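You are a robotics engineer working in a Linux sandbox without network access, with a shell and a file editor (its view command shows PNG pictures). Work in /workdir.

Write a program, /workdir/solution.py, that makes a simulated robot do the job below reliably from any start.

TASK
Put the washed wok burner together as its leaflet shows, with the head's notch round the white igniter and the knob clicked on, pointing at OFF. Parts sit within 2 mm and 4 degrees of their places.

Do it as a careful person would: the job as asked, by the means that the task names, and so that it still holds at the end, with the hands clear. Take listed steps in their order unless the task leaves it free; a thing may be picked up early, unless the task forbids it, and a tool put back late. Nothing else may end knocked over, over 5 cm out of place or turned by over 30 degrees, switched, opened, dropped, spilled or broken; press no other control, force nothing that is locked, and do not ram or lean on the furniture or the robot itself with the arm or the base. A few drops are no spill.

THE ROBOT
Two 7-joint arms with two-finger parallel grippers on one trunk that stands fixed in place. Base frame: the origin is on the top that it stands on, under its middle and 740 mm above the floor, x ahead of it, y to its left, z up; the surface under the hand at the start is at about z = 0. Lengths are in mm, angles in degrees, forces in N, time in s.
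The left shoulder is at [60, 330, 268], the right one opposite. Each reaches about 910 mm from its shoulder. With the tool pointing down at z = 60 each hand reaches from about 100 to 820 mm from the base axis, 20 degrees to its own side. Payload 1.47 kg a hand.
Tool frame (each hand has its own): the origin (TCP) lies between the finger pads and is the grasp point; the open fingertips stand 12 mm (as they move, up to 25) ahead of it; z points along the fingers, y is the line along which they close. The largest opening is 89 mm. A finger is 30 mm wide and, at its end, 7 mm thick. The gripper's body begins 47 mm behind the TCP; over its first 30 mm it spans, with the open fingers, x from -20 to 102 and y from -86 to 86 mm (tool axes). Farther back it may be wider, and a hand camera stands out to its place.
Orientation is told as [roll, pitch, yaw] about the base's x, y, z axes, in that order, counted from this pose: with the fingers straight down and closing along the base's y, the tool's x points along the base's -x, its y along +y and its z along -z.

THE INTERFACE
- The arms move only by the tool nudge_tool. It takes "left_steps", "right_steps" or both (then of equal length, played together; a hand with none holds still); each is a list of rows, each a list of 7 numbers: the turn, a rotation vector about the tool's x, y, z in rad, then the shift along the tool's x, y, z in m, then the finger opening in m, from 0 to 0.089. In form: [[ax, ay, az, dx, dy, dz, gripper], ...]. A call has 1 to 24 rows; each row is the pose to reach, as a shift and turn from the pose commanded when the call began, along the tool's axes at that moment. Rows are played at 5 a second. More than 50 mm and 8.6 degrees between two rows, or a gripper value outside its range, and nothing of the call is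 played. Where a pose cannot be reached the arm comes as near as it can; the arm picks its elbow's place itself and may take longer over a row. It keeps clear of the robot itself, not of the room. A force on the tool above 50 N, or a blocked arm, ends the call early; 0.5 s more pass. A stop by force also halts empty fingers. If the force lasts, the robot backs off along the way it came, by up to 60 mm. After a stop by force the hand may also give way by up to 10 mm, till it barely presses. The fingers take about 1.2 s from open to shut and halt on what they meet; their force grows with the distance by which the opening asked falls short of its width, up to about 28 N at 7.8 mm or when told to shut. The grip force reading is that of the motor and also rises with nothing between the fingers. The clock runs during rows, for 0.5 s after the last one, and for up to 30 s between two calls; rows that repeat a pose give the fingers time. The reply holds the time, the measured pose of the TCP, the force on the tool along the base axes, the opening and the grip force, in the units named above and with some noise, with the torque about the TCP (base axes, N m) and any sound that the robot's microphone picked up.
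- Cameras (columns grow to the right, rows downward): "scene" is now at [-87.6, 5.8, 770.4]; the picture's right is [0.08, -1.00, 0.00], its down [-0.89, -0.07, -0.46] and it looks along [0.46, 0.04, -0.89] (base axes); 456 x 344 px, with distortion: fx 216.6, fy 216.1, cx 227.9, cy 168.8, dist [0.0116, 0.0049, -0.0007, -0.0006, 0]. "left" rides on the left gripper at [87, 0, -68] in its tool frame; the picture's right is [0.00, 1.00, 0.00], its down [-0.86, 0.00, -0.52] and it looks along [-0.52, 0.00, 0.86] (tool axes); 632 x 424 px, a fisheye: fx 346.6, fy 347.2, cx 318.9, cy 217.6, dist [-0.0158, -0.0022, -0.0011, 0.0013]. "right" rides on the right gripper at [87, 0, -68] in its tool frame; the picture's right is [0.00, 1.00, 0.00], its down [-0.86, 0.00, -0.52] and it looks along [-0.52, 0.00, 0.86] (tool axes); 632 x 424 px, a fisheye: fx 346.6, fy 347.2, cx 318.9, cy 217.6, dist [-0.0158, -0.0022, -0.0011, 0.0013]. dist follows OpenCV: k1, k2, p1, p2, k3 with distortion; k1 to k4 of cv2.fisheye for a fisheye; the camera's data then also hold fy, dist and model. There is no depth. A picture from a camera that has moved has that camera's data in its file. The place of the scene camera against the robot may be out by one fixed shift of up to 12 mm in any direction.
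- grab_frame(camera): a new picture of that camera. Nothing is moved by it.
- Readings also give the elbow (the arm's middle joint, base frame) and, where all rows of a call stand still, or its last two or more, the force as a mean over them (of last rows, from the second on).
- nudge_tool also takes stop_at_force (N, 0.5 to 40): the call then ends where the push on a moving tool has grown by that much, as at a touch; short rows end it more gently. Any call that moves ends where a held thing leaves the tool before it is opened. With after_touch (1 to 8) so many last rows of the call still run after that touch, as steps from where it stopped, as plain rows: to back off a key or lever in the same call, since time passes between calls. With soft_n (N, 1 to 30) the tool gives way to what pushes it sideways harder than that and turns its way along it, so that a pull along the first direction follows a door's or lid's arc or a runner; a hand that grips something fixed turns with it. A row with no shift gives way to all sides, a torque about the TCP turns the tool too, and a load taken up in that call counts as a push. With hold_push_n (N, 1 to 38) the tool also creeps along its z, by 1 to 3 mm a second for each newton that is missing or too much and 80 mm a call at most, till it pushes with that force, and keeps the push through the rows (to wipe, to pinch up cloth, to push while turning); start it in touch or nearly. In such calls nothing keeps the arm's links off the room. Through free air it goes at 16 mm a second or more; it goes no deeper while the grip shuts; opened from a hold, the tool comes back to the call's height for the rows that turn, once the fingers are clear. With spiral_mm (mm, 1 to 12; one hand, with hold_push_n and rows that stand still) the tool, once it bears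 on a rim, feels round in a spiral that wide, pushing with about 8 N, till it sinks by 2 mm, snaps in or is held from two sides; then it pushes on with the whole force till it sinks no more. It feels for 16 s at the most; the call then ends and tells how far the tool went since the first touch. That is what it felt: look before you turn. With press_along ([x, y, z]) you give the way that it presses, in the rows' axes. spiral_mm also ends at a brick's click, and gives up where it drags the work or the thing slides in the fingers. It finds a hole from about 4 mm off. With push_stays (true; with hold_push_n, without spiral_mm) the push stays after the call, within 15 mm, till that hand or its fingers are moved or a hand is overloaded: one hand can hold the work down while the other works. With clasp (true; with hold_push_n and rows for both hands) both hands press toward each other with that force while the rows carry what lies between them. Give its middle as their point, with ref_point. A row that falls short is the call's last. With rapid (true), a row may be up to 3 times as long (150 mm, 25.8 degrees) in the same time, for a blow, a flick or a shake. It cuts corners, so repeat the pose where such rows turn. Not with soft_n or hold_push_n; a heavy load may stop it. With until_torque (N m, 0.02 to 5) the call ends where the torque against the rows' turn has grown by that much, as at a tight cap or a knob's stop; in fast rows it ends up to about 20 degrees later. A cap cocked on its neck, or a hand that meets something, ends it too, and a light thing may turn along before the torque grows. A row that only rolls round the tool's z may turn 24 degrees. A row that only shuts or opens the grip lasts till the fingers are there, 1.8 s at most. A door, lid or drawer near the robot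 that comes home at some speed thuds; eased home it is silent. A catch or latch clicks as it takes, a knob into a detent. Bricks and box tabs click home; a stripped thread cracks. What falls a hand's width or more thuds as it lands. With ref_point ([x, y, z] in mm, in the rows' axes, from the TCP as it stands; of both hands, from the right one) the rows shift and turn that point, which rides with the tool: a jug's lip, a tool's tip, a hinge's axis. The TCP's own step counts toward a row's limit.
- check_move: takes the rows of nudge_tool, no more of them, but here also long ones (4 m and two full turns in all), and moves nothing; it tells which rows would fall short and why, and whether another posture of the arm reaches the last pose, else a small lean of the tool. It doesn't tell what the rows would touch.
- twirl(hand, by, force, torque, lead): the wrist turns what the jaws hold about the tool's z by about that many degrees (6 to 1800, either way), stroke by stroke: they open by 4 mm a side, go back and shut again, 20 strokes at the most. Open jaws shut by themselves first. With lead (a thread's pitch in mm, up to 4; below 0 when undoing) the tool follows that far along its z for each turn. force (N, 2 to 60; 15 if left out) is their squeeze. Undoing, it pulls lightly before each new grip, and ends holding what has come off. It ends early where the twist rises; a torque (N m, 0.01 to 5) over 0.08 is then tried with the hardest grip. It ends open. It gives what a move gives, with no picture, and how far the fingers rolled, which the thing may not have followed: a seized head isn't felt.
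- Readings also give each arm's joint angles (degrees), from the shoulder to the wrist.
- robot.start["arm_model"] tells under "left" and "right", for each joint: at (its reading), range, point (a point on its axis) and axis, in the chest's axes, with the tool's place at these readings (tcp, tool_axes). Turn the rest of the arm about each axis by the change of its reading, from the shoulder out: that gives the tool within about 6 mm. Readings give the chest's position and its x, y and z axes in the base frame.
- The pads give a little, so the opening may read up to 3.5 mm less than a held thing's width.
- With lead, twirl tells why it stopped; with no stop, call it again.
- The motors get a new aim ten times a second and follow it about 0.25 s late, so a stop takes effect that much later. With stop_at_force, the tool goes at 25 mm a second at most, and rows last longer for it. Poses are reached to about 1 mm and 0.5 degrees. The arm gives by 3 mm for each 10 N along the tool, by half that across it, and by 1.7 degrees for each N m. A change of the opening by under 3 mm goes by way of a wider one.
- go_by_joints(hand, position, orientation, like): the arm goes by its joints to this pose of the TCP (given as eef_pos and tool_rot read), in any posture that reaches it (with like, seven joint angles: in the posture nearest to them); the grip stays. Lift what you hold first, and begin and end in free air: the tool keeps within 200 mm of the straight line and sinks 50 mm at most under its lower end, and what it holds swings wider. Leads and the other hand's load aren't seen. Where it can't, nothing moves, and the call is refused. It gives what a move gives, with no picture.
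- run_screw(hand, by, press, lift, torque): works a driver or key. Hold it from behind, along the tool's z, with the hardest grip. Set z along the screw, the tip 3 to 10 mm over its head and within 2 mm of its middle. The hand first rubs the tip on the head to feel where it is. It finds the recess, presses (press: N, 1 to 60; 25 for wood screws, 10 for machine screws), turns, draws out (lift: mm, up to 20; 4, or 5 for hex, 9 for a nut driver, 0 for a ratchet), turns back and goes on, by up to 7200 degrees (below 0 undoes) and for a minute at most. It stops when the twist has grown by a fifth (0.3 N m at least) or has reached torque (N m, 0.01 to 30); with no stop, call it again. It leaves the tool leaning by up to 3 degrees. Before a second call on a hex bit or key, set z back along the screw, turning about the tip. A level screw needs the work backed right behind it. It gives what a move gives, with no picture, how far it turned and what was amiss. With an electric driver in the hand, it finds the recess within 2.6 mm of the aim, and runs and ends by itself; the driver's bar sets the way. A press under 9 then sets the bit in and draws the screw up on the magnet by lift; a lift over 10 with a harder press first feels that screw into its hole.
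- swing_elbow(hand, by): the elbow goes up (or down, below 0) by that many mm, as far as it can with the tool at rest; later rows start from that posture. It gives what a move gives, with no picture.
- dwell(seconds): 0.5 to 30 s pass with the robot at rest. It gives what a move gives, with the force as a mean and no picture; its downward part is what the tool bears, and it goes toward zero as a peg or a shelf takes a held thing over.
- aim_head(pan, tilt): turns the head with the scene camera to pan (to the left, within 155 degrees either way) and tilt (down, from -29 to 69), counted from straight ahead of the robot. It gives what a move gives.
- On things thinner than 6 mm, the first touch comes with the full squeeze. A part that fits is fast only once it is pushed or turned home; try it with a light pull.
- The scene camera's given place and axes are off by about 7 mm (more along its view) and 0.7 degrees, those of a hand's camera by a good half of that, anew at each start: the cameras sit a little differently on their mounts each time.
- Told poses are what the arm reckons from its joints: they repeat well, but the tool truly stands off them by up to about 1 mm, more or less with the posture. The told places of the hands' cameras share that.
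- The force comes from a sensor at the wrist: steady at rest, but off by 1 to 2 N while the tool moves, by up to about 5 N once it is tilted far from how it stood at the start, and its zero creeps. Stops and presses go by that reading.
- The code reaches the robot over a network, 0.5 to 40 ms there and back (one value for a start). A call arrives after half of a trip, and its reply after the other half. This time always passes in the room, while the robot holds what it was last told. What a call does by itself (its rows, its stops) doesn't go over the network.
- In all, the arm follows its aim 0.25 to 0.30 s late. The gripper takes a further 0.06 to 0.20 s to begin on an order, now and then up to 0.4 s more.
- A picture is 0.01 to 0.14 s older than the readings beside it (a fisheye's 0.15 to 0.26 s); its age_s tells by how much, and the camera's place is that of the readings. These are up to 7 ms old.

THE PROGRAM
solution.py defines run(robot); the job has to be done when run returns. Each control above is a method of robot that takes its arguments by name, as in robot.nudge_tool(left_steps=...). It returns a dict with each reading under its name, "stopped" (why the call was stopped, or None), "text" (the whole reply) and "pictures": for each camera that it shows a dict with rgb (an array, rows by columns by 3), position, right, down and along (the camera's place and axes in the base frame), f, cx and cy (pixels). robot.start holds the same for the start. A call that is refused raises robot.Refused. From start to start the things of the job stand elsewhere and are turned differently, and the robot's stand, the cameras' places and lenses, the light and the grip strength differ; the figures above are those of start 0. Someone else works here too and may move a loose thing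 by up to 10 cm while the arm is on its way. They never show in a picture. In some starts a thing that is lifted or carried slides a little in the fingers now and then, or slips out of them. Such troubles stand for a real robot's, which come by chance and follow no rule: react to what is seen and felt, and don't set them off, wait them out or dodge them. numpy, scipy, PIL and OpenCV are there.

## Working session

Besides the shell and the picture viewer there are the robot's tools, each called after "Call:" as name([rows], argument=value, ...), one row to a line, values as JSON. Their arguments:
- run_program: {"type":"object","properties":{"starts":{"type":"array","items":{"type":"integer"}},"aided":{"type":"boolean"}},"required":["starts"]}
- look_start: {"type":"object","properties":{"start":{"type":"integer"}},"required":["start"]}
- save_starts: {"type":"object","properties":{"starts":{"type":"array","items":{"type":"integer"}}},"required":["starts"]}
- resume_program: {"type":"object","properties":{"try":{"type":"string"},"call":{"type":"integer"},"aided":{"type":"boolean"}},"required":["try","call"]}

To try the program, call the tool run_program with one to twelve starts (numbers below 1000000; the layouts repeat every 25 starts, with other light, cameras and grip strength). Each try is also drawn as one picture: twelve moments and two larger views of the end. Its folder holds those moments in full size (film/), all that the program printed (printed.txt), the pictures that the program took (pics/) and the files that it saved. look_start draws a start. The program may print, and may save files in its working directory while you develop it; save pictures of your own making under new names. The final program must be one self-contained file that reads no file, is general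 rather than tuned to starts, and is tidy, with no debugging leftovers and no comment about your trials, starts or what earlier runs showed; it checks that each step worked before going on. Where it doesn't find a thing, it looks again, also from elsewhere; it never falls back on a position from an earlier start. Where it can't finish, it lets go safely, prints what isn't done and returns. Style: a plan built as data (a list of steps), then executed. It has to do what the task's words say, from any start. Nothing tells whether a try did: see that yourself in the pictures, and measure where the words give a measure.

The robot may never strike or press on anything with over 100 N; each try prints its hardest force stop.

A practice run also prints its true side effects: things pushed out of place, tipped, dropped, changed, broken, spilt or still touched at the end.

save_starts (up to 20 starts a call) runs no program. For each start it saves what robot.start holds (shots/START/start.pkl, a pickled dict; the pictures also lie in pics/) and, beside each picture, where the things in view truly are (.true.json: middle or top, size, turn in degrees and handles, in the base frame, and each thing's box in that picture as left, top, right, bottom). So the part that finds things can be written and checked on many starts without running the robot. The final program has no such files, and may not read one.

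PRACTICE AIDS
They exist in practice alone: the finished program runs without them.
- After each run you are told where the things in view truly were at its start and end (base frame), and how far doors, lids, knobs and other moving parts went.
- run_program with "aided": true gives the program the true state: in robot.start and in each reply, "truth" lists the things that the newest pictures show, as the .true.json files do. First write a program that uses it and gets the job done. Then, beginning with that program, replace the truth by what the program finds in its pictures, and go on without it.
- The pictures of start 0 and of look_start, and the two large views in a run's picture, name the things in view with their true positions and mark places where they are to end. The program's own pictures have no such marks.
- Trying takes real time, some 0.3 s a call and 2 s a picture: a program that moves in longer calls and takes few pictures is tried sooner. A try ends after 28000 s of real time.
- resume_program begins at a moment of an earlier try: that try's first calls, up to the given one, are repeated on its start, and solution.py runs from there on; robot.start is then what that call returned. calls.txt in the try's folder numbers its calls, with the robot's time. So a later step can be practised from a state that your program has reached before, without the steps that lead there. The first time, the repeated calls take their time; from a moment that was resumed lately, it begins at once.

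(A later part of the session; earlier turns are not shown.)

```bash
cd /workdir; cat dev/solids.py dev/vision.py
```

```text
from kin import *
# ---------------------------------------------------------------- solids

TABLE, STEEL, IRON, BRASS, RED, WHITE, HIDDEN = range(7)


class Solid:
    """An upright prism (outline: convex corners, anticlockwise) or drum (outline: a radius), less cuts right through it."""

    def __init__(self, outline, low, high, stuff=HIDDEN, frame=np.eye(4), cuts=()):
        self.low, self.high, self.stuff, self.frame, self.cuts = low, high, stuff, frame, cuts
        self.back = inverse(frame)
        self.radius, self.corners = (outline, None) if np.isscalar(outline) else (None, np.array(outline, float))
        self.normals, self.offsets = np.array([UP, -UP]), np.array([high, -low], float)
        if self.corners is not None:
            sides = np.roll(self.corners, -1, 0) - self.corners
            normals = unit(np.c_[sides[:, 1], -sides[:, 0], np.zeros(len(sides))])
            self.normals = np.r_[self.normals, normals]
            self.offsets = np.r_[self.offsets, (normals[:, :2] * self.corners).sum(1)]

    def gap(self, points, first_face=0):
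        """Distance of points from the solid, below zero inside."""
        p = apply(self.back, points)
        parts = p @ self.normals[first_face:].T - self.offsets[first_face:]
        if self.radius is not None:
            parts = np.concatenate([parts, np.hypot(p[..., :1], p[..., 1:2]) - self.radius], -1)
        out = np.minimum(parts.max(-1), 0) + np.linalg.norm(np.maximum(parts, 0), axis=-1)
        for cut in self.cuts:
            out = np.maximum(out, -cut.gap(p, 2))
        return out

    def span(self, origin, rays):
        """Where rays enter and leave the uncut solid, and whether they enter by its top."""
        o, d = apply(self.back, origin), rays @ self.frame[:3, :3]
        slope = d @ self.normals.T + 1e-12
        t = (self.offsets - self.normals @ o) / slope
        entries = np.where(slope < 0, t, -np.inf)
        near, far = entries.max(1), np.where(slope > 0, t, np.inf).min(1)
        top = (self.normals @ self.frame[2, :3])[entries.argmax(1)] > 0.5
        if self.radius is not None:
            a, b = (d[:, :2] ** 2).sum(1) + 1e-12, d[:, :2] @ o[:2]
            square = b * b - a * (o[:2] @ o[:2] - self.radius ** 2)
            root = np.sqrt(np.maximum(square, 0))
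            top &= near > (-b - root) / a
            near, far = np.maximum(near, (-b - root) / a), np.minimum(far, (-b + root) / a)
            far[square <= 0] = -np.inf
        return near, far, top

    def cast(self, origin, rays):
        near, far, top = self.span(origin, rays)
        cuts = [cut.span(apply(self.back, origin), rays @ self.frame[:3, :3]) for cut in self.cuts]
        for enter, leave, _ in cuts + cuts[:-1]:
            inside = (near >= enter - 1e-6) & (near < leave)
            near, top = np.where(inside, leave, near), top & ~inside
        return np.where((near < far - 1e-3) & (near > 0), near, np.inf), top

    def edges(self, spacing):
        """Points along all edges, and the edges' directions there."""
        if self.radius is not None:
            count = max(16, int(2 * np.pi * self.radius / spacing))
            rot = spin(2, np.arange(count) * 360 / count)
            found = [(rot[:, :, 0] * self.radius + UP * z, rot[:, :, 1]) for z in (self.low, self.high)]
        else:
            rings = [np.c_[self.corners, np.full(len(self.corners), z)] for z in (self.low, self.high)]
            ends = [pair for ring in rings for pair in zip(ring, np.roll(ring, -1, 0))] + list(zip(*rings))
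            found = [line(a, b, spacing) for a, b in ends]
        found += [cut.edges(spacing) for cut in self.cuts]
        points, directions = (np.concatenate(column) for column in zip(*found))
        return apply(self.frame, points), directions @ self.frame[:3, :3].T

    def contours(self, origin, spacing):
        """The lines where a drum's side turns away from the eye."""
        o = apply(self.back, origin)
        if self.radius is None or np.hypot(*o[:2]) <= self.radius:
            return []
        half = np.degrees(np.arccos(self.radius / np.hypot(*o[:2])))
        feet = spin(2, [half, -half]) @ unit(o * (1, 1, 0)) * self.radius
        return [line(*apply(self.frame, [p + UP * self.low, p + UP * self.high]), spacing) for p in feet]


def line(a, b, spacing):
    count = max(1, int(np.linalg.norm(b - a) / spacing + 0.3))
    return a + np.outer((np.arange(count) + 0.5) / count, b - a), np.tile(unit(b - a), (count, 1))


def box(x0, x1, y0, y1, z0, z1, stuff=HIDDEN, frame=np.eye(4), cuts=()):
    return Solid([(x0, y0), (x1, y0), (x1, y1), (x0, y1)], z0, z1, stuff, frame, cuts)


def tube(inner, outer, low, high, stuff, cuts=()):
    return Solid(outer, low, high, stuff, cuts=[Solid(inner, low, high)] + [Solid(c, low, high) for c in cuts])


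class Shape:
    """A rigid set of solids, with the edges that a camera can see on it."""

    def __init__(self, solids, spacing=2.0):
        self.solids, self.spacing = solids, spacing
        self.size = max(np.linalg.norm(solid.edges(20.0)[0], axis=1).max() for solid in solids) + 12
        shown = [s.edges(spacing) for s in solids if s.stuff != HIDDEN]
        self.points = self.directions = np.zeros((0, 3))
        if shown:
            points, directions = (np.concatenate(column) for column in zip(*shown))
            self.real = self.creased(points, directions)
            self.points, self.directions = points[self.real], directions[self.real]

    def creased(self, points, directions):
        """Which edge points are no mere seam between two flush solids of one stuff."""
        u = unit(np.cross(directions, (0.1, 0.2, 1.0)))
        v = np.cross(directions, u)
        angles = np.radians(np.arange(7, 360, 22.5))[:, None, None]
        ring = points + 0.25 * (np.cos(angles) * u + np.sin(angles) * v)
        stuff = np.zeros(ring.shape[:2], int)
        for solid in self.solids:
            stuff[solid.gap(ring) < 0] = solid.stuff
        filled = (stuff > 0).sum(0)
        mixed = stuff.max(0) != np.where(stuff > 0, stuff, 99).min(0)
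        return (filled > 0) & (filled < 16) & ((abs(filled - 8) > 1) | mixed)

    def keep(self, chosen):
        self.points, self.directions = self.points[chosen], self.directions[chosen]

    def gap(self, points):
        return np.min([solid.gap(points) for solid in self.solids], 0)


class Thing:
    """A shape at a place."""

    def __init__(self, shape, frame):
        self.shape, self.frame = shape, frame

    def gap(self, points):
        return self.shape.gap(apply(inverse(self.frame), points))


def cast(things, origin, rays):
    """Depth, stuff and top-or-side of what each ray meets first."""
    depth, stuff, top = np.full(len(rays), np.inf), np.full(len(rays), TABLE), np.ones(len(rays), bool)
    for thing in things:
        o, d = apply(inverse(thing.frame), origin), rays @ thing.frame[:3, :3]
        close = np.flatnonzero(o @ o - np.minimum(d @ o, 0) ** 2 < thing.shape.size ** 2)
        for solid in thing.shape.solids if len(close) else ():
            t, upper = solid.cast(o, d[close])
            nearer = t < depth[close]
            depth[close[nearer]], stuff[close[nearer]], top[close[nearer]] = t[nearer], solid.stuff, upper[nearer]
    return depth, stuff, top
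from solids import *
# ---------------------------------------------------------------- pictures

# Typical colour of each stuff, on a side face and on a top face.
COLOURS = np.log(10 + np.array([
    [[140, 110, 78], [140, 110, 78]], [[100, 97, 100], [170, 170, 185]], [[24, 23, 25], [44, 43, 47]],
    [[105, 66, 10], [165, 115, 25]], [[100, 25, 26], [130, 36, 40]], [[165, 155, 150], [205, 200, 200]],
    [[25, 25, 25], [25, 25, 25]]], float))
# Log colours to brightness, blueness and greenness; brightness counts least, as the light changes it most.
TINTS = np.array([[0.12, 0.2, 0.08], [-0.5, -0.5, 1.0], [-1.0, 1.0, 0.0]]).T


def ramp(values, none, full):
    return np.clip((values - none) / (full - none), 0, 1).astype(np.float32)


class View:
    """One picture, with its camera's lens and place."""

    def __init__(self, picture, mount=np.eye(4)):
        u, _, v = np.linalg.svd(np.array([picture[k] for k in ('right', 'down', 'along')], float).T)
        self.told = pose(u @ v, picture['position'])
        self.frame = self.told @ mount
        self.focal = np.array([picture['f'], picture.get('fy', picture['f'])])
        self.centre = np.array([picture['cx'], picture['cy']])
        self.dist = np.array(picture.get('dist', np.zeros(5)), float)
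        self.fisheye = picture.get('model') == 'fisheye'
        self.rgb = cv2.GaussianBlur(np.asarray(picture['rgb'], np.float32), (0, 0), 0.6)
        self.hand = []
        self.tints = np.log(10 + self.rgb) @ TINTS.astype(np.float32)
        self.gradients = np.stack(np.gradient(cv2.GaussianBlur(self.tints, (0, 0), 1.2), axis=(1, 0)), 2)

    def project(self, points):
        x, y, z = np.moveaxis(apply(inverse(self.frame), points), -1, 0)
        k = self.dist
        if self.fisheye:
            r = np.hypot(x, y) + 1e-9
            angle = np.arctan2(r, z)
            scale = angle * np.polyval([k[3], k[2], k[1], k[0], 1], angle ** 2) / r
        else:
            z = np.maximum(z, 1e-3)
            scale = np.polyval([k[4], k[1], k[0], 1], (x * x + y * y) / z ** 2) / z
        return np.stack([x * scale, y * scale], -1) * self.focal + self.centre

    def shows(self, pixels, border=4):
        size = np.array(self.rgb.shape[1::-1])
        return ((pixels > border) & (pixels < size - 1 - border)).all(-1)

    def colours(self, pixels):
        pixels = pixels.astype(np.float32)
        return cv2.remap(self.rgb, pixels[..., 0], pixels[..., 1], cv2.INTER_CUBIC, borderMode=cv2.BORDER_REPLICATE)

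    def likeness(self, stuff):
        """How much each pixel looks like a stuff, from 0 to 1."""
        bright, blue, green = np.moveaxis(self.tints * (2.5, 1, 1), -1, 0)
        if stuff == RED:
            return ramp(green, -0.35, -0.6)
        if stuff == BRASS:
            return ramp(blue - green, -0.2, -0.5)
        if stuff == TABLE:
            return ramp(blue + 0.5 * green, -0.22, -0.34) * ramp(green, -0.55, -0.45)
        if stuff == IRON:
            return ramp(blue + 0.5 * green, -0.5, -0.15) * ramp(bright, 4.75, 4.25)
        return ramp(blue + 0.5 * green, -0.45, 0.08) * ramp(bright, 4.0, 4.4)

    def from_above(self, stuff, xs, ys, height, scenery):
        """Maps of a level plane: how much it looks like a stuff, and where it is in sight."""
        points = np.stack(np.broadcast_arrays(xs[:, None], ys, height), -1)
        pixels = self.project(points).astype(np.float32)
        sample = points[1::3, 1::3] - self.frame[:3, 3]
        depth = cast(scenery + self.hand, self.frame[:3, 3], unit(sample).reshape(-1, 3))[0].reshape(sample.shape[:2])
        free = np.float32(depth > np.linalg.norm(sample, axis=-1))
        seen = cv2.resize(free, pixels.shape[1::-1], interpolation=cv2.INTER_NEAREST) * self.shows(pixels, 1)
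        return cv2.remap(self.likeness(stuff), pixels, None, cv2.INTER_LINEAR) * seen, seen

    def slopes(self, points):
        """Change of the pixel for a shift of each point."""
        here = self.project(points)
        return np.stack([self.project(points + 0.01 * axis) - here for axis in np.eye(3)], -1) / 0.01


class Edges:
    """The edge points of a thing that show in a view, with the change of colour expected across each."""

    def __init__(self, view, thing, scenery):
        self.view, self.thing = view, thing
        shape, eye = thing.shape, view.frame[:3, 3]
        local_eye = apply(inverse(thing.frame), eye)
        lines = [c for s in shape.solids if s.stuff != HIDDEN for c in s.contours(local_eye, shape.spacing)]
        local, directions = (np.concatenate(c) for c in zip((shape.points, shape.directions), *lines))
        index = np.flatnonzero(view.shows(view.project(apply(thing.frame, local))))
        points, along = apply(thing.frame, local[index]), directions[index] @ thing.frame[:3, :3].T
        rays, reach = unit(points - eye), np.linalg.norm(points - eye, axis=1)
        across = np.cross(rays, along)
        aside = unit(across) * 1.3 / view.focal[0]
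        depth, stuff, top = (c.reshape(3, -1) for c in cast(
            scenery + view.hand, eye, np.concatenate([rays, rays - aside, rays + aside])))
        expected = COLOURS[stuff, top.astype(int)] @ TINTS
        change = expected[2] - expected[1]
        keep = ((depth[0] > reach - 0.6) & (depth[1:].min(0) < reach + 8) & (depth[1:].min(0) > reach - 8)
                & (stuff != HIDDEN).all(0) & (np.linalg.norm(across, axis=1) > 0.3) & change.any(1))
        self.index = index[keep]
        self.local, self.directions = local[self.index], directions[self.index]
        self.across = unit(across[keep]) @ thing.frame[:3, :3]
        self.change = unit(change[keep])
        self.outline = (stuff[1] != stuff[2])[keep]

    def lay(self):
        """Pixels of the points, with the edges' tangents and normals in the picture."""
        frame = self.thing.frame
        points = apply(frame, self.local)
        slopes = self.view.slopes(points)
        tangent = unit(np.einsum('nij,nj->ni', slopes, self.directions @ frame[:3, :3].T))
        normal = tangent[:, ::-1] * (1, -1)
        normal *= np.sign(np.einsum('ni,nij,nj->n', normal, slopes, self.across @ frame[:3, :3].T))[:, None]
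        return self.view.project(points), tangent, normal

    def support(self, shifts):
        """How well the picture bears the edges out after each of these shifts of the thing."""
        every = slice(None, None, 1 + len(self.local) // 250)
        points, normal = apply(self.thing.frame, self.local[every]), self.lay()[2][every]
        pixels = self.view.project(points + shifts[:, None])
        seen = self.view.shows(pixels, 1)
        column, row = np.moveaxis(np.rint(pixels).astype(int) * seen[..., None], -1, 0)
        change = np.einsum('hnac,nac->hn', self.view.gradients[row, column], normal[:, :, None] * self.change[every, None])
        weight = np.where(self.outline[every], 1, 0.4)
        return (seen * change / (abs(change) + 0.03)) @ weight / weight.sum()

    def match(self, reach):
        """Finds for each point the likeliest picture edge within reach pixels across it."""
        view = self.view
        pixels, tangent, normal = self.lay()
        steps = np.arange(-np.ceil(reach) - 2, np.ceil(reach) + 2.1, 0.5)
        track = pixels[:, None] + steps[:, None] * normal[:, None]
        profile = np.mean([view.colours(track + k * tangent[:, None]) for k in (-1.2, 0, 1.2)], 0)
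        rise = np.linalg.norm(profile[:, 4:-2] - profile[:, 2:-4], axis=2)
        tints = np.log(10 + np.maximum(profile, 0)) @ TINTS
        fitting = np.einsum('nsc,nc->ns', tints[:, 7:-1] - tints[:, 1:-7], self.change)
        before, peak, after = rise[:, :-2], rise[:, 1:-1], rise[:, 2:]
        strength = np.clip(fitting, 0, None) * ((peak >= before) & (peak > after) & (peak > 2.5))
        strength = strength / (strength + 0.15) * peak / (peak + 8)
        best = (strength * np.exp(-(steps[4:-4] / reach) ** 2)).argmax(1)
        pick = (np.arange(len(best)), best)
        nudge = (before[pick] - after[pick]) / np.minimum(before[pick] - 2 * peak[pick] + after[pick], -1e-6)
        self.normal = normal
        self.found = pixels + (steps[4:-4][best] + 0.25 * np.clip(nudge, -1, 1))[:, None] * normal
        self.strength = strength[pick] * view.shows(self.found, 2)
        self.brighter = np.sign((profile[:, 7:-1] - profile[:, 1:-7]).sum(2)[pick])

    def misses(self):
        pixels = self.view.project(apply(self.thing.frame, self.local))
        return ((self.found - pixels) * self.normal).sum(1)

    def rows(self, frame):
        """Change of each point's place across its edge for a twist about a frame's own axes."""
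        points = apply(self.thing.frame, self.local)
        push = np.einsum('ni,nij->nj', self.normal, self.view.slopes(points)) @ frame[:3, :3]
        return np.c_[push, np.cross(apply(inverse(frame), points), push)]

    def tally(self):
        """The weight of the points that the picture bears out, and of all points."""
        weight = np.where(self.outline, 1, 0.3)
        return np.array([weight @ ((self.strength > 0.08) * np.exp(-(self.misses() / 1.2) ** 2)), weight.sum()])


def doubt(mm, degrees):
    """How far a pose may be out: shifts along its three axes, then turns about them."""
    return np.r_[np.broadcast_to(mm, 3), np.radians(np.broadcast_to(degrees, 3))]


WIDE, COARSE, FINE = (18, 14, 11, 9, 7, 5, 4, 3, 2, 1.5, 1.5), (9, 7, 5, 4, 3, 2, 1.5, 1.5), (4, 3, 2, 1.5, 1.5)
SURE, SHAKE = doubt(1e-3, 1e-3), doubt(0.4, 0.1)


def fit(views, groups, scenery=(), reaches=FINE, mount=SURE):
    """Moves things till their edges lie on those of the pictures.

    Each group is a list of things that move as one, with its doubt. Several views may each be out by a slight shake,
    and all by one error of the mount. Gives that error, and for each thing the share of it borne out in each view.
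    """
    sigma = np.concatenate([d for _, d in groups] + [SHAKE if len(views) > 1 else SURE] * len(views) + [mount])
    state = np.zeros((len(sigma) // 6, 6))
    everything = [thing for things, _ in groups for thing in things]
    firsts = {thing: thing.frame for thing in everything}
    cameras = [view.frame for view in views]
    for count, reach in enumerate(reaches):
        if count % 3 == 0:
            found = [(g, v, Edges(view, thing, everything + list(scenery)))
                     for g, (things, _) in enumerate(groups) for thing in things for v, view in enumerate(views)]
            found = [entry for entry in found if len(entry[2].local)]
        normal, right = np.diag(sigma ** -2.0), -state.ravel() / sigma ** 2
        for g, v, edges in found:
            edges.match(reach)
            misses = edges.misses()
            weight = edges.strength * np.where(edges.outline, 1, 0.1 if reach > 3 else 0.5)
            weight = weight / (1 + (misses / (0.35 * reach)) ** 2) ** 2 / (0.5 * reach) ** 2
            rows = np.zeros((len(misses),) + state.shape)
            rows[:, g] = edges.rows(groups[g][0][0].frame)
            rows[:, len(groups) + v] = rows[:, -1] = -edges.rows(edges.view.frame)
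            rows = rows.reshape(len(misses), -1)
            normal, right = normal + rows.T @ (rows * weight[:, None]), right + rows.T @ (weight * misses)
        state += np.linalg.solve(normal, right).reshape(state.shape)
        for (things, _), twist in zip(groups, state):
            motion = firsts[things[0]] @ from_twist(twist) @ inverse(firsts[things[0]])
            for thing in things:
                thing.frame = motion @ firsts[thing]
        for view, camera, twist in zip(views, cameras, state[len(groups):]):
            view.frame = camera @ from_twist(state[-1] + twist)
    shares = {thing: np.zeros(len(views)) for thing in everything}
    for _, v, edges in found:
        borne, total = edges.tally()
        shares[edges.thing][v] = borne / (total + 10)
    for view, camera in zip(views, cameras):
        view.frame = camera
    return from_twist(state[-1]), shares
```

```bash
cd /workdir; ls runs; cat runs/013_start1/printed.txt | cut -c1-260
```

```text
002_start1
003_start0
004_start1
005_start17
006_start6
007_start6
008_start6
009_start6
010_start6
011_start6
012_start6
013_start0
013_start1
013_start17
done: find the burner
[6 p1] rough body left 0.43 [359.62  95.71  54.94] 0.45
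[19 p5] calibrated left 0.75 [ 0.75 -0.15 -7.84 -0.13 -0.07 -0.14] body [360.46  93.86  54.91] 0.3 0.04
done: calibrate the left camera
[24 p6] rough body right 0.79 [353.89  99.04  54.98] 0.08
[37 p10] calibrated right 0.72 [ 4.93  0.36 -0.33 -0.11  0.53  0.08] body [360.2   93.28  54.96] 0.14 0.08
done: calibrate the right camera
[52 p14] room 685.0 544.2
[52 p14]   survey black burner cap 0.84 at [300.1 321.9   0.1] t0.1 y-0.0 | ERR [ 1.1  9.9 -8.9] yaw 0.0 true tilt 0
[52 p14]   survey brass flame ring 0.78 at [210.  532.8   8.8] t0.0 y-0.0 | ERR [-0.  -0.2 -0.7] yaw 0.0 true tilt 0
[52 p14]   survey wok ring 0.76 at [ 451.1 -394.1    8.4] t0.1 y31.6 | ERR [-0.8 -1.1 -0.6] yaw -0.4 true tilt 0
[52 p14]   survey brass flame crown 0.76 at [470.3 362.9   0.1] t0.1 y0.0 | ERR [ 2.3 -1.1 -8.9] yaw 0.0 true tilt 0
[52 p14]   survey black ring cover 0.65 at [176.  367.6   7.1] t7.3 y0.0 | ERR [0.3 0.6 1. ] yaw 0.0 true tilt 6
[52 p14]   survey square grate 0.6 at [503.3 518.9   3.4] t2.3 y74.9 | ERR [ 0.2 -0.6 -1.1] yaw -0.1 true tilt 2
[52 p14]   survey drip pan 0.57 at [ 424.1 -137.6    9.9] t0.3 y0.0 | ERR [-1.  -0.6  0.4] yaw 0.0 true tilt 0
[52 p14]   survey burner head 0.35 at [ 258.  -139.5   -0.1] t0.2 y-88.7 | ERR [-1.  -7.5 -9.1] yaw -0.7 true tilt 0
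[52 p14]   survey gas knob 0.34 at [ 262.4 -219.5    8.3] t10.3 y-38.2 | ERR [-2.6 -2.  -1. ] yaw 23.8 true tilt 0
[52 p14]   survey gas knob 0.24 at [303.7 313.7   7.9] t20.9 y-47.5 | ERR [ 35.7 533.3  -2. ] yaw 14.5 true tilt 0
[52 p14]   survey burner head 0.14 at [ 97.  295.6   5.4] t15.9 y13.3 | ERR [-166.7  428.    -4.3] yaw 101.3 true tilt 0
[52 p14]   survey gas knob 0.1 at [535.1 595.2   6. ] t19.2 y161.7 | ERR [276.6 813.1  -3.8] yaw -136.3 true tilt 0
[52 p14]   survey burner head 0.1 at [ 544.3 -813.1    9.5] t17.2 y-47.3 | ERR [ 289.1 -677.7   -0.3] yaw 40.7 true tilt 0
done: find the parts
[52 p14] == drip pan 52 72.8
[52 p14]   choose right cost 0.8 hold cost 0.0 up 0 yaw -105 tilt 0
[56 p15]   recognise drip pan 1 0.77 at [ 424.3 -137.5    9.5] t0.2 y-0.0 | ERR [-0.7 -0.5  0. ] yaw 0.0 true tilt 0
[56 p15]   choose right cost 0.3 hold cost 0.0 up 0 yaw -105 tilt 0
[59 p16]   recognise drip pan 2 0.71 at [ 424.5 -137.8    9.4] t0.1 y-0.0 | ERR [-0.6 -0.8 -0.1] yaw 0.0 true tilt 0
[59 p16]   choose right cost 0.3 hold cost 0.0 up 0 yaw -105 tilt 0
[62 p16]   down short 0.1 [ 0.19  0.16 -0.1   0.17 -0.13  0.1 ]
[63 p16]   gripped 4.4 4.3
[67 p17]   held 0.61 change [ 0.06 -0.97 -0.45  0.36  0.71 -0.  ] at [ 424.7 -139.3  104.3] t0.6 y0.0 | ERR [-0.3 -1.3  0.8] yaw 0.0 true tilt 1
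[71 p18]   held 0.61 change [-0.39  0.01 -0.13  0.16  0.13 -0.  ] at [360.1  93.3  75.3] t0.3 y15.1 | ERR [ 0.1 -1.7  0.8] yaw 0.0 true tilt 0
[71 p18]   burner [0.6] [ 0.03 -0.51  0.16 -0.02 -0.1  -0.  ] []
[72 p18]   entry [-0.05  0.39 -0.38 -0.    0.07  0.03]
[73 p18]   felt [0.65 1.41 0.2  0.  ]
[75 p19]   held 0.65 change [-0.06 -0.22 -0.01  0.04 -0.03 -0.  ] at [360.5  93.3  56.5] t0.2 y15.1 | ERR [-0.6 -1.8  1. ] yaw 0.0 true tilt 0
[75 p19]   burner [0.67] [ 0.27 -0.54  0.16  0.02 -0.09 -0.03] []
[75 p19]   lowered drop 0 True seen [0.51 1.4  0.22 0.  ] [-0.3 -0.5  0.2]
[81 p20]   burner [0.71] [-0.01 -0.32  0.25  0.02 -0.06 -0.03] []
[81 p20]   check 1 0.74 [0.43 0.6  0.2  0.  ] at [360.4  93.7  55.6] t0.1 y15.1 | ERR [-0.6 -1.3  0.1] yaw 0.0 true tilt 0
done: put on the drip pan
[81 p20] == burner head 81 122.5
[81 p20]   choose left cost 1.6 hold cost 0.0 up 0 yaw 136 tilt 0
[87 p21]   recognise burner head 1 0.69 at [ 258.9 -131.9    9.1] t0.1 y-87.3 | ERR [-0.1  0.1  0.1] yaw 0.7 true tilt 0
[87 p21]   choose left cost 1.1 hold cost 0.0 up 0 yaw 138 tilt 0
[90 p22]   recognise burner head 2 0.68 at [ 259.1 -131.9    9.2] t0.1 y-87.7 | ERR [0.1 0.1 0.2] yaw 0.3 true tilt 0
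[90 p22]   choose left cost 1.0 hold cost 0.0 up 0 yaw 137 tilt 0
[93 p22]   down short 0.4 [-0.18  0.44 -0.4   0.16 -0.11 -0.05]
[94 p22]   gripped 20.0 20
[98 p23]   held 0.63 change [-0.41  0.2  -0.16 -0.01  0.06 -0.6 ] at [ 258.1 -131.7  104.3] t0.0 y-88.3 | ERR [ 0.1 -0.7  0.3] yaw -0.3 true tilt 0
[102 p24]   held 0.69 change [-0.46  0.16  0.17 -0.04 -0.08 -0.25] at [360.8  92.7  86.1] t0.3 y-180.0 | ERR [-0.1 -0.3  0.1] yaw -1.0 true tilt 0
[102 p24]   burner [0.74 0.7 ] [-0.05  0.88  0.17 -0.11 -0.04  0.07] [[0.2, 0.5]]
[103 p24]   entry [ 0.11 -0.54  0.02 -0.28  0.15  0.21]
[104 p24]   felt [0.37 0.18 0.32 0.21]
[106 p25]   held 0.56 change [-0.14 -0.09  0.11 -0.22  0.22  0.06] at [360.2  93.9  55.3] t0.1 y-179.9 | ERR [ 0.2 -0.2  0.3] yaw -0.9 true tilt 0
[106 p25]   burner [0.75 0.67] [-0.05  0.82  0.45  0.04 -0.06  0.02] [[0.2, 0.6]]
[106 p25]   lowered drop 0 True seen [ 0.24 -0.08  0.1   0.1 ] [ 0.4 -0.4 -0.9]
[112 p26]   burner [0.75 0.66] [-0.21  0.91  0.22 -0.06 -0.07  0.06] [[0.2, 0.6]]
[112 p26]   check 1 0.65 [ 0.12 -0.16  0.21  0.  ] at [360.3  93.3  54.8] t0.1 y-179.9 | ERR [ 0.3 -0.7 -0.2] yaw -0.9 true tilt 0
[115 p27]   burner [0.74 0.73] [-0.05  0.43  0.11 -0.14  0.02  0.23] [[0.1, 0.6]]
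[115 p27]   check 2 0.64 [ 0.21 -0.12  0.19  0.01] at [360.4  93.3  54.8] t0.2 y-179.9 | ERR [ 0.4 -0.8 -0.2] yaw -0.9 true tilt 0
done: put on the burner head
[115 p27] == brass flame ring 115 170.8
[115 p27]   choose left cost 5.4 hold cost 0.0 up 0 yaw 150 tilt 0
[119 p28]   recognise brass flame ring 1 0.86 at [210.3 531.5   8.7] t0.2 y-0.0 | ERR [ 0.3 -1.5 -0.8] yaw 0.0 true tilt 0
[119 p28]   choose left cost 5.3 hold cost 0.0 up 0 yaw 150 tilt 0
[122 p29]   recognise brass flame ring 2 0.85 at [209.9 531.7   8.6] t0.3 y-0.0 | ERR [-0.1 -1.3 -0.9] yaw 0.0 true tilt 0
[122 p29]   choose left cost 5.3 hold cost 0.0 up 0 yaw 150 tilt 0
[125 p29]   down short 0.1 [-0.44  0.05 -0.06 -0.06  0.03  0.1 ]
[126 p29]   gripped 10.8 11.1
[130 p30]   held 0.82 change [-0.52  0.15  0.21  0.1   0.28  0.  ] at [209.6 531.4 105.2] t0.6 y-0.0 | ERR [-0.3 -0.6 -0.3] yaw 0.0 true tilt 0
[135 p31]   held 0.77 change [ 0.23  0.26  0.83  0.63 -0.17  0.  ] at [360.9  93.9  98.2] t0.7 y-14.8 | ERR [-0.1 -0.2  0.7] yaw 0.0 true tilt 1
[135 p31]   burner [0.69 0.61 0.47] [0.01 0.7  0.32 0.06 0.13 0.12] [[0.2, 0.6], [0.3, -0.0]]
[136 p31]   entry [-0.2   0.49  0.09  0.16 -0.02  0.07]
[137 p31]   felt [0.4  4.3  0.18 0.  ]
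[139 p32]   held 0.72 change [ 0.37  0.23  0.15 -0.4  -0.33  0.  ] at [360.7  93.8  81.8] t0.4 y-14.8 | ERR [-0.3 -0.2  0.3] yaw 0.0 true tilt 1
[139 p32]   burner [0.63 0.6  0.33] [-0.09  0.66  0.51  0.    0.08  0.08] [[0.3, 0.6], [0.4, -0.1]]
[139 p32]   lowered drop 4 False seen [0.55 4.36 0.49 0.  ] [-0.1  0.  -2. ]
[145 p33]   burner [0.7  0.68 0.46] [ 0.07  0.72  0.32 -0.01  0.04  0.18] [[0.2, 0.6], [0.5, -0.2]]
[145 p33]   check 1 0.75 [ 0.85 -0.1   0.17  0.  ] at [361.   93.7  76.9] t0.2 y-14.8 | ERR [-0.  -0.3 -0.6] yaw 0.0 true tilt 0
done: put on the brass flame ring
[145 p33] == black ring cover 145 209.4
[145 p33]   choose right cost 12.7 hold cost 4.0 up 0 yaw -120 tilt 5
[149 p34]   recognise black ring cover 1 0.84 at [175.5 367.2   6. ] t5.8 y0.1 | ERR [ 0.   0.2 -0. ] yaw 0.0 true tilt 6
[149 p34]   choose right cost 12.1 hold cost 4.0 up 0 yaw -120 tilt 4
[157 p35]   recognise black ring cover 2 0.82 at [175.7 366.6   6.1] t6.1 y-0.2 | ERR [ 0.2 -0.4  0. ] yaw 0.0 true tilt 6
[157 p35]   choose right cost 12.2 hold cost 4.0 up 0 yaw -120 tilt 4
[160 p35]   down short -0.1 [ 0.48 -0.05  0.07 -0.11  0.06 -0.17]
[161 p35]   gripped 16.0 15.8
[163 p35] STOPPED nudge_tool stopped in row 6 (right hand): the held thing left the tool; the commanded pose is now the measured one
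black ring cover: it slipped out of the fingers
[166 p35] == black ring cover 166 240.1
[166 p35]   choose right cost 7.7 hold cost 0.0 up 0 yaw -150 tilt 4
[173 p36]   recognise black ring cover 1 0.11 at [190.7 394.9  -0. ] t0.0 y-0.0 | ERR [-10.3  -3.1  -8. ] yaw 0.0 true tilt 9
[176 p37]   search black ring cover 0.6 at [201.4 398.3   8.4] t8.8 y0.0 | ERR [-0.4  0.2  0.3] yaw 0.0 true tilt 9
[179 p38]   recognise black ring cover 1 0.85 at [201.6 398.    8.8] t9.3 y0.4 | ERR [-0.2 -0.   0.8] yaw 0.0 true tilt 9
[179 p38]   choose left cost 14.0 hold cost 7.5 up 0 yaw 135 tilt 11
[182 p39]   recognise black ring cover 2 0.85 at [201.4 397.9   8.6] t9.3 y0.9 | ERR [-0.4 -0.1  0.6] yaw 0.0 true tilt 9
[182 p39]   choose left cost 14.0 hold cost 7.5 up 0 yaw 135 tilt 11
[185 p39]   down short -0.2 [ 0.57  0.04  0.17 -0.05 -0.18  0.04]
[186 p39]   gripped 16.8 15.8
[190 p40]   held 0.51 change [ 2.9  -0.95 -4.4   6.71 -3.34 -0.  ] at [202.6 398.2 111.7] t4.5 y0.3 | ERR [ 0.4 -1.5  6.6] yaw 0.0 true tilt 8
[195 p41]   held 0.32 change [-0.23 -0.11 -0.14  0.54 -0.05 -0.  ] at [360.7  93.  103.6] t0.6 y0.1 | ERR [ 0.7 -2.1  6.6] yaw 0.0 true tilt 7
[195 p41]   burner [0.66 0.58 0.25 0.48] [0.05 0.83 0.03 0.01 0.09 0.12] [[0.3, 0.6], [0.4, -0.2], [0.8, 0.5]]
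[196 p41]   entry [ 0.29  0.08 -0.13  0.1   0.04  0.07]
[197 p41]   felt [0.5  4.41 0.2  0.  ]
[199 p42]   held 0.66 change [-1.16  1.25 -2.34 -0.54 -1.87  0.  ] at [359.9  96.   85.9] t1.7 y0.3 | ERR [-0.2  0.1  0.9] yaw 0.0 true tilt 2
[199 p42]   burner [0.64 0.68 0.41 0.53] [-0.08  0.81  0.47 -0.04 -0.12  0.08] [[0.3, 0.7], [0.5, -0.2], [0.5, 0.6]]
[199 p42]   lowered drop 4 False seen [1.71 1.45 1.64 0.  ] [ 1.2 -1.2  0.2]
[204 p43]   burner [0.7  0.71 0.26 0.57] [ 0.15  1.07  0.25 -0.08 -0.03  0.16] [[0.4, 0.7], [0.5, -0.1], [0.4, 1.0]]
[204 p43]   check 1 0.78 [1.46 0.22 0.09 0.  ] at [360.1  95.3  84.2] t0.0 y0.3 | ERR [ 0.1 -0.7  0.2] yaw 0.0 true tilt 0
done: put on the black ring cover
[204 p43] == brass flame crown 204 287.9
[204 p43]   choose left cost 1.7 hold cost 0.0 up 0 yaw 135 tilt 0
[207 p44]   recognise brass flame crown 1 0.7 at [468.2 363.1   8.7] t0.2 y-0.0 | ERR [ 0.2 -0.9 -0.3] yaw 0.0 true tilt 0
[207 p44]   choose left cost 1.4 hold cost 0.0 up 0 yaw 135 tilt 0
[210 p45]   recognise brass flame crown 2 0.7 at [468.1 363.4   9.1] t0.2 y0.0 | ERR [ 0.1 -0.6  0.1] yaw 0.0 true tilt 0
[210 p45]   choose left cost 1.4 hold cost 0.0 up 0 yaw 135 tilt 0
[213 p45]   down short -0.3 [ 0.09  0.15  0.28 -0.14  0.03  0.2 ]
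[214 p45]   gripped 34.0 34
[218 p46]   held 0.8 change [-0.9  -0.09 -0.39  0.13  0.67  0.  ] at [467.2 363.7 110.5] t0.5 y0.0 | ERR [-0.7 -0.3 -0.5] yaw 0.0 true tilt 0
[222 p47]   held 0.81 change [-0.44 -0.11  0.2   0.25 -0.12  0.  ] at [360.   93.  102.5] t0.3 y44.9 | ERR [-1.  -1.  -0.5] yaw 0.0 true tilt 1
[222 p47]   burner [0.61 0.77 0.25 0.51 0.71] [-0.16  0.32  0.41 -0.25  0.06  0.24] [[0.4, 0.7], [0.3, 0.0], [0.5, 1.0], [-0.1, 2.0]]
[223 p47]   entry [ 0.12 -0.47 -0.12  0.1   0.05 -0.01]
[224 p47]   felt [ 0.2  10.51  0.18  0.  ]
[226 p48]   held 0.76 change [0.14 0.11 0.13 0.57 0.11 0.  ] at [360.3  93.9  88.1] t0.5 y45.4 | ERR [-0.6 -1.1  0.1] yaw 0.0 true tilt 1
[226 p48]   burner [0.57 0.73 0.18 0.45 0.68] [-0.2   0.33  0.39 -0.23  0.12  0.22] [[0.4, 0.7], [0.1, -0.0], [0.4, 1.0], [-0.1, 2.0]]
[226 p48]   lowered drop 0 True seen [ 0.25 10.76  0.48  0.  ] [ 0.5  0.1 -0.6]
[230 p49]   held 0.82 change [-0.32 -0.05 -0.03  0.01 -0.17 -0.  ] at [359.9  94.  101.7] t0.4 y45.4 | ERR [-1.  -1.  -0.3] yaw 0.0 true tilt 1
[230 p49]   burner [0.62 0.78 0.29 0.59 0.69] [-0.05  0.32  0.46 -0.22  0.12  0.21] [[0.5, 0.8], [0.1, 0.0], [0.5, 1.0], [-0.2, 2.0]]
[231 p49]   entry [-0.04 -0.1   0.14  0.02 -0.16 -0.03]
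[232 p49]   felt [ 0.24 -0.24  0.16  0.  ]
[234 p50]   held 0.62 change [ 0.3   0.14 -0.18 -0.   -0.16 -0.  ] at [360.3  93.8  77. ] t0.3 y45.4 | ERR [-0.7 -0.2  0. ] yaw 0.0 true tilt 1
[234 p50]   burner [0.6  0.72 0.34 0.54 0.67] [-0.29  0.48  0.22 -0.2   0.14  0.17] [[0.5, 0.8], [0.0, -0.1], [0.4, 1.0], [-0.2, 2.0]]
[234 p50]   lowered drop 0 True seen [ 0.27 -0.17  0.12  0.  ] [-0.1  0.1  0.4]
[240 p51]   burner [0.67 0.79 0.38 0.63 0.76] [-0.05  0.45  0.36 -0.2   0.08  0.18] [[0.4, 0.7], [0.0, -0.0], [0.6, 1.1], [-0.2, 2.0]]
[240 p51]   check 1 0.77 [ 0.76 -0.04  1.99  0.  ] at [360.9  93.6  76.9] t2.0 y45.4 | ERR [-0.3 -0.3 -0.1] yaw 0.0 true tilt 0
done: put on the brass flame crown
[240 p51] == black burner cap 240 328.6
[240 p51]   choose left cost 3.7 hold cost 0.0 up 0 yaw 135 tilt 0
[243 p52]   recognise black burner cap 1 0.89 at [298.9 311.5   8.3] t0.2 y0.0 | ERR [-0.1 -0.5 -0.7] yaw 0.0 true tilt 0
[243 p52]   choose left cost 3.8 hold cost 0.0 up 0 yaw 135 tilt 0
[246 p53]   recognise black burner cap 2 0.88 at [298.8 311.9   8.2] t0.2 y0.0 | ERR [-0.2 -0.1 -0.8] yaw 0.0 true tilt 0
[246 p53]   choose left cost 3.9 hold cost 0.0 up 0 yaw 135 tilt 0
[249 p53]   down short -0.1 [ 0.16  0.21  0.09 -0.    0.06  0.1 ]
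[250 p53]   gripped 42.8 42.9
[254 p54]   held 0.82 change [-0.66 -0.3  -0.31 -0.15  0.22 -0.  ] at [298.1 312.1 111.6] t0.1 y0.1 | ERR [-0.9  0.1 -1.4] yaw 0.0 true tilt 0
[258 p55]   held 0.74 change [ 0.07  0.76  0.21  0.64  0.49 -0.  ] at [360.6  93.6 105.6] t0.7 y-29.7 | ERR [-0.4  0.5 -1.4] yaw 0.0 true tilt 0
[258 p55]   burner [0.76 0.79 0.37 0.11 0.69 0.54] [-0.11  0.78  0.56  0.05 -0.06  0.3 ] [[0.3, 0.8], [0.0, -0.1], [0.7, 1.1], [-0.1, 2.0], [0.6, 0.3]]
[259 p55]   entry [ 0.01 -0.27 -0.49  0.25 -0.18  0.14]
[260 p55]   felt [0.44 4.1  0.31 0.  ]
[262 p56]   held 0.85 change [-0.05 -0.03 -0.11  0.07 -0.1   0.  ] at [360.7  94.3  91.1] t0.4 y-29.7 | ERR [-0.4  0.3 -0.9] yaw 0.0 true tilt 1
[262 p56]   burner [0.77 0.76 0.38 0.21 0.7  0.68] [-0.12  0.6   0.7   0.1  -0.03  0.28] [[0.3, 0.8], [-0.0, -0.1], [0.7, 1.1], [-0.1, 2.0], [0.7, 0.3]]
[262 p56]   lowered drop 4 False seen [0.51 4.15 0.4  0.  ] [ 0.   0.  -0.6]
[267 p57]   burner [0.73 0.82 0.4  0.62 0.78 0.  ] [ 0.15  0.63  0.4   0.01 -0.1   0.29] [[0.3, 0.8], [-0.0, -0.1], [0.8, 1.1], [-0.1, 2.0], [0.7, 0.3]]
[267 p57]   check 1 0.73 [0.48 0.06 2.2  0.  ] at [360.9  93.5  86.3] t2.2 y-29.7 | ERR [-0.  -0.7 -0.7] yaw 0.0 true tilt 0
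done: put on the black burner cap
[267 p57] == square grate 267 359.4
[267 p57]   choose left cost 1.5 hold cost 0.0 up 0 yaw 165 tilt 2
[271 p58]   recognise square grate 1 0.86 at [503.2 518.1   4.3] t3.2 y74.9 | ERR [-0.4 -0.4 -0.2] yaw -0.1 true tilt 3
[271 p58]   choose left cost 1.2 hold cost 0.0 up 0 yaw 165 tilt 3
[274 p59]   recognise square grate 2 0.84 at [503.1 517.9   4.3] t3.2 y75.0 | ERR [-0.5 -0.6 -0.3] yaw -0.0 true tilt 3
[274 p59]   choose left cost 1.2 hold cost 0.0 up 0 yaw 165 tilt 3
[277 p59]   down short 0.1 [ 0.25  0.13 -0.08 -0.17  0.07  0.06]
[278 p59]   gripped 8.0 8.1
[282 p60]   held 0.83 change [-0.36  0.51 -0.42  0.65  0.25 -0.02] at [502.4 517.7 120.1] t3.3 y74.7 | ERR [ 0.2 -0.9 -0.5] yaw -0.3 true tilt 3
[287 p61]   held 0.84 change [-0.61  0.56 -1.37  1.09 -0.13 -0.02] at [359.7  92.9  73.4] t1.2 y89.9 | ERR [ 0.3 -0.1 -0.1] yaw -0.1 true tilt 1
[287 p61]   burner [0.53 0.81 0.01 0.62 0.57 0.   0.41] [ 0.27  0.41  0.43  0.04 -0.15  0.15] [[0.2, 0.8], [-0.0, -0.1], [1.0, 1.1], [-0.2, 2.2], [0.7, 0.3], [0.9, -0.3]]
[288 p61]   entry [-0.15  0.13 -0.19  0.26 -0.01 -0.12]
[289 p61]   felt [ 0.08 -0.53  0.18  0.12]
[291 p62]   held 0.85 change [-0.15  0.64 -0.15  0.41  0.24 -0.01] at [360.1  93.7  54.8] t0.1 y90.4 | ERR [ 0.2 -0.3 -0.7] yaw -0.6 true tilt 0
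[291 p62]   burner [0.67 0.74 0.   0.64 0.62 0.   0.84] [-0.28  0.18  0.31 -0.08 -0.02  0.01] [[0.1, 0.7], [-0.0, -0.1], [1.0, 1.3], [-0.1, 2.2], [0.7, 0.3], [0.9, -0.3]]
[291 p62]   lowered drop 0 True seen [ 0.31 -0.46  0.16  0.26] [ 0.2 -0.2 -3.4]
[296 p63]   burner [0.71 0.74 0.08 0.64 0.67 0.   0.79] [-0.13  0.35  0.14 -0.03 -0.08  0.06] [[0.1, 0.7], [-0.0, -0.1], [1.0, 1.2], [-0.1, 2.3], [0.7, 0.3], [0.9, -0.3]]
[296 p63]   check 1 0.86 [ 0.35 -0.42  0.17  0.3 ] at [360.5  93.4  54.5] t0.2 y90.4 | ERR [ 0.6 -0.6 -1. ] yaw -0.6 true tilt 0
done: put on the square grate
[296 p63] == wok ring 296 399.9
[296 p63]   choose right cost 1.1 hold cost 0.0 up 0 yaw -176 tilt 0
[302 p64]   recognise wok ring 1 0.88 at [ 451.7 -393.4    9.4] t0.0 y31.5 | ERR [-0.2 -0.4  0.4] yaw -0.5 true tilt 0
[302 p64]   choose right cost 1.0 hold cost 0.0 up 0 yaw -176 tilt 0
[305 p65]   recognise wok ring 2 0.88 at [ 451.8 -393.6    9.5] t0.1 y31.6 | ERR [-0.2 -0.6  0.5] yaw -0.4 true tilt 0
[305 p65]   choose right cost 1.0 hold cost 0.0 up 0 yaw -176 tilt 0
[308 p65]   down short 0.1 [-0.14  0.02 -0.14 -0.09 -0.09  0.02]
[309 p65]   gripped 6.4 6.6
[313 p66]   held 0.86 change [-1.78 -0.32 -1.3   0.92 -0.57 -1.3 ] at [ 450.1 -394.2  125.8] t1.4 y30.3 | ERR [ 0.1 -1.6  0.8] yaw -0.7 true tilt 1
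[317 p67]   held 0.78 change [-0.3   0.7   0.01  0.05 -0.16 -0.02] at [359.7  92.8 124.1] t0.5 y90.5 | ERR [-0.2 -1.2  0.1] yaw -0.5 true tilt 1
[317 p67]   burner [0.54 0.64 0.4  0.61 0.76 0.6  0.66 0.76] [ 0.01 -0.44  0.16  0.1  -0.05 -0.12] [[0.3, 0.6], [-0.1, -0.1], [0.9, 1.0], [-0.1, 2.2], [0.7, 0.3], [0.8, -0.7], [0.2, 0.2]]
[318 p67]   entry [ 0.4  -0.02 -0.2  -0.07 -0.14 -0.06]
[319 p67]   felt [0.42 0.48 0.16 0.15]
[321 p68]   held 0.78 change [-0.1   0.02 -0.19  0.04  0.07  0.04] at [360.   93.  103.5] t0.2 y90.4 | ERR [ 0.  -1.9  0.5] yaw -0.6 true tilt 0
[321 p68]   burner [0.51 0.6  0.27 0.56 0.78 0.7  0.84 0.7 ] [-0.18 -0.53  0.11  0.03 -0.03 -0.17] [[0.3, 0.6], [-0.2, -0.3], [0.8, 0.8], [-0.1, 2.1], [0.6, 0.3], [0.8, -0.8], [0.2, 0.2]]
[321 p68]   lowered drop 0 True seen [0.27 0.45 0.16 0.15] [-0.2 -0.5 -2.7]
[327 p69]   burner [0.64 0.69 0.36 0.52 0.79 0.66 0.74 0.72] [-0.21 -0.6   0.17 -0.01 -0.06 -0.17] [[0.3, 0.5], [-0.2, -0.4], [0.8, 0.9], [-0.2, 2.1], [0.6, 0.2], [0.9, -0.8], [0.2, 0.2]]
[327 p69]   check 1 0.8 [0.54 0.35 0.07 0.08] at [360.3  93.8 103.3] t0.1 y90.5 | ERR [ 0.3 -1.1  0.3] yaw -0.5 true tilt 0
done: put on the wok ring
[327 p69] == gas knob 327 442.2
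[327 p69]   choose left cost 1.6 hold cost 0.0 up 0 yaw 142 tilt 10
[332 p70]   recognise gas knob 1 0.75 at [ 262.9 -219.3    9. ] t0.4 y-60.3 | ERR [-0.2 -0.4  0. ] yaw 1.7 true tilt 0
[332 p70]   choose left cost 1.4 hold cost 0.0 up 0 yaw 120 tilt 0
[335 p71]   recognise gas knob 2 0.75 at [ 262.7 -219.5    9.3] t0.4 y-60.7 | ERR [-0.4 -0.4  0.3] yaw 1.3 true tilt 0
[335 p71]   choose left cost 1.2 hold cost 0.0 up 0 yaw 119 tilt 0
[338 p71]   down short 0.5 [ 0.13  0.34 -0.53 -0.16 -0.25  0.12]
[339 p71]   gripped 12.0 11.9
[343 p72]   held 0.81 change [-0.09 -0.44 -0.02 -0.27 -0.05 -0.11] at [ 262.3 -219.1  149.4] t0.3 y-60.8 | ERR [ 0.3 -0.  -0.6] yaw 0.2 true tilt 0
[347 p73]   held 0.81 change [ 0.07 -1.13  0.29 -0.    0.18 -0.19] at [236.8  32.2  83.8] t0.3 y-0.2 | ERR [-0.1 -0.8  0.8] yaw -0.2 true tilt 1
[347 p73]   burner [0.73 0.62 0.15 0.28 0.62 0.   0.67 0.7  0.6 ] [ 0.16  0.28  0.16 -0.05 -0.17  0.21] [[0.1, 0.7], [-0.2, -0.1], [0.8, 0.9], [-0.2, 2.1], [0.6, 0.2], [0.9, -0.5], [0.3, -0.0], [-0.1, 0.7]]
[348 p73]   entry [ 0.18 -0.41 -0.04  0.08  0.12  0.04]
[349 p73] EXTRA {'heard': 'snap'}
[349 p73]   felt [0.71 0.04 0.22 0.04]
[350 p73]   click [ 0.46 -0.33 -0.04] True [ 0.8 -0.9  0.1]
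[356 p74]   burner [0.75 0.63 0.25 0.33 0.67 0.   0.73 0.73 0.7 ] [ 0.07  0.41 -0.01 -0.04 -0.11  0.19] [[0.1, 0.8], [-0.3, 0.0], [0.7, 1.0], [-0.2, 2.1], [0.6, 0.2], [0.8, -0.4], [0.4, -0.2], [-0.2, 0.7]]
[356 p74]   check 1 0.67 [1.06 0.45 0.58 0.83] at [237.8  33.2  58. ] t0.6 y-0.7 | ERR [-0.2  0.3  1. ] yaw -0.7 true tilt 0
done: put on the gas knob
done: take the hands away
```

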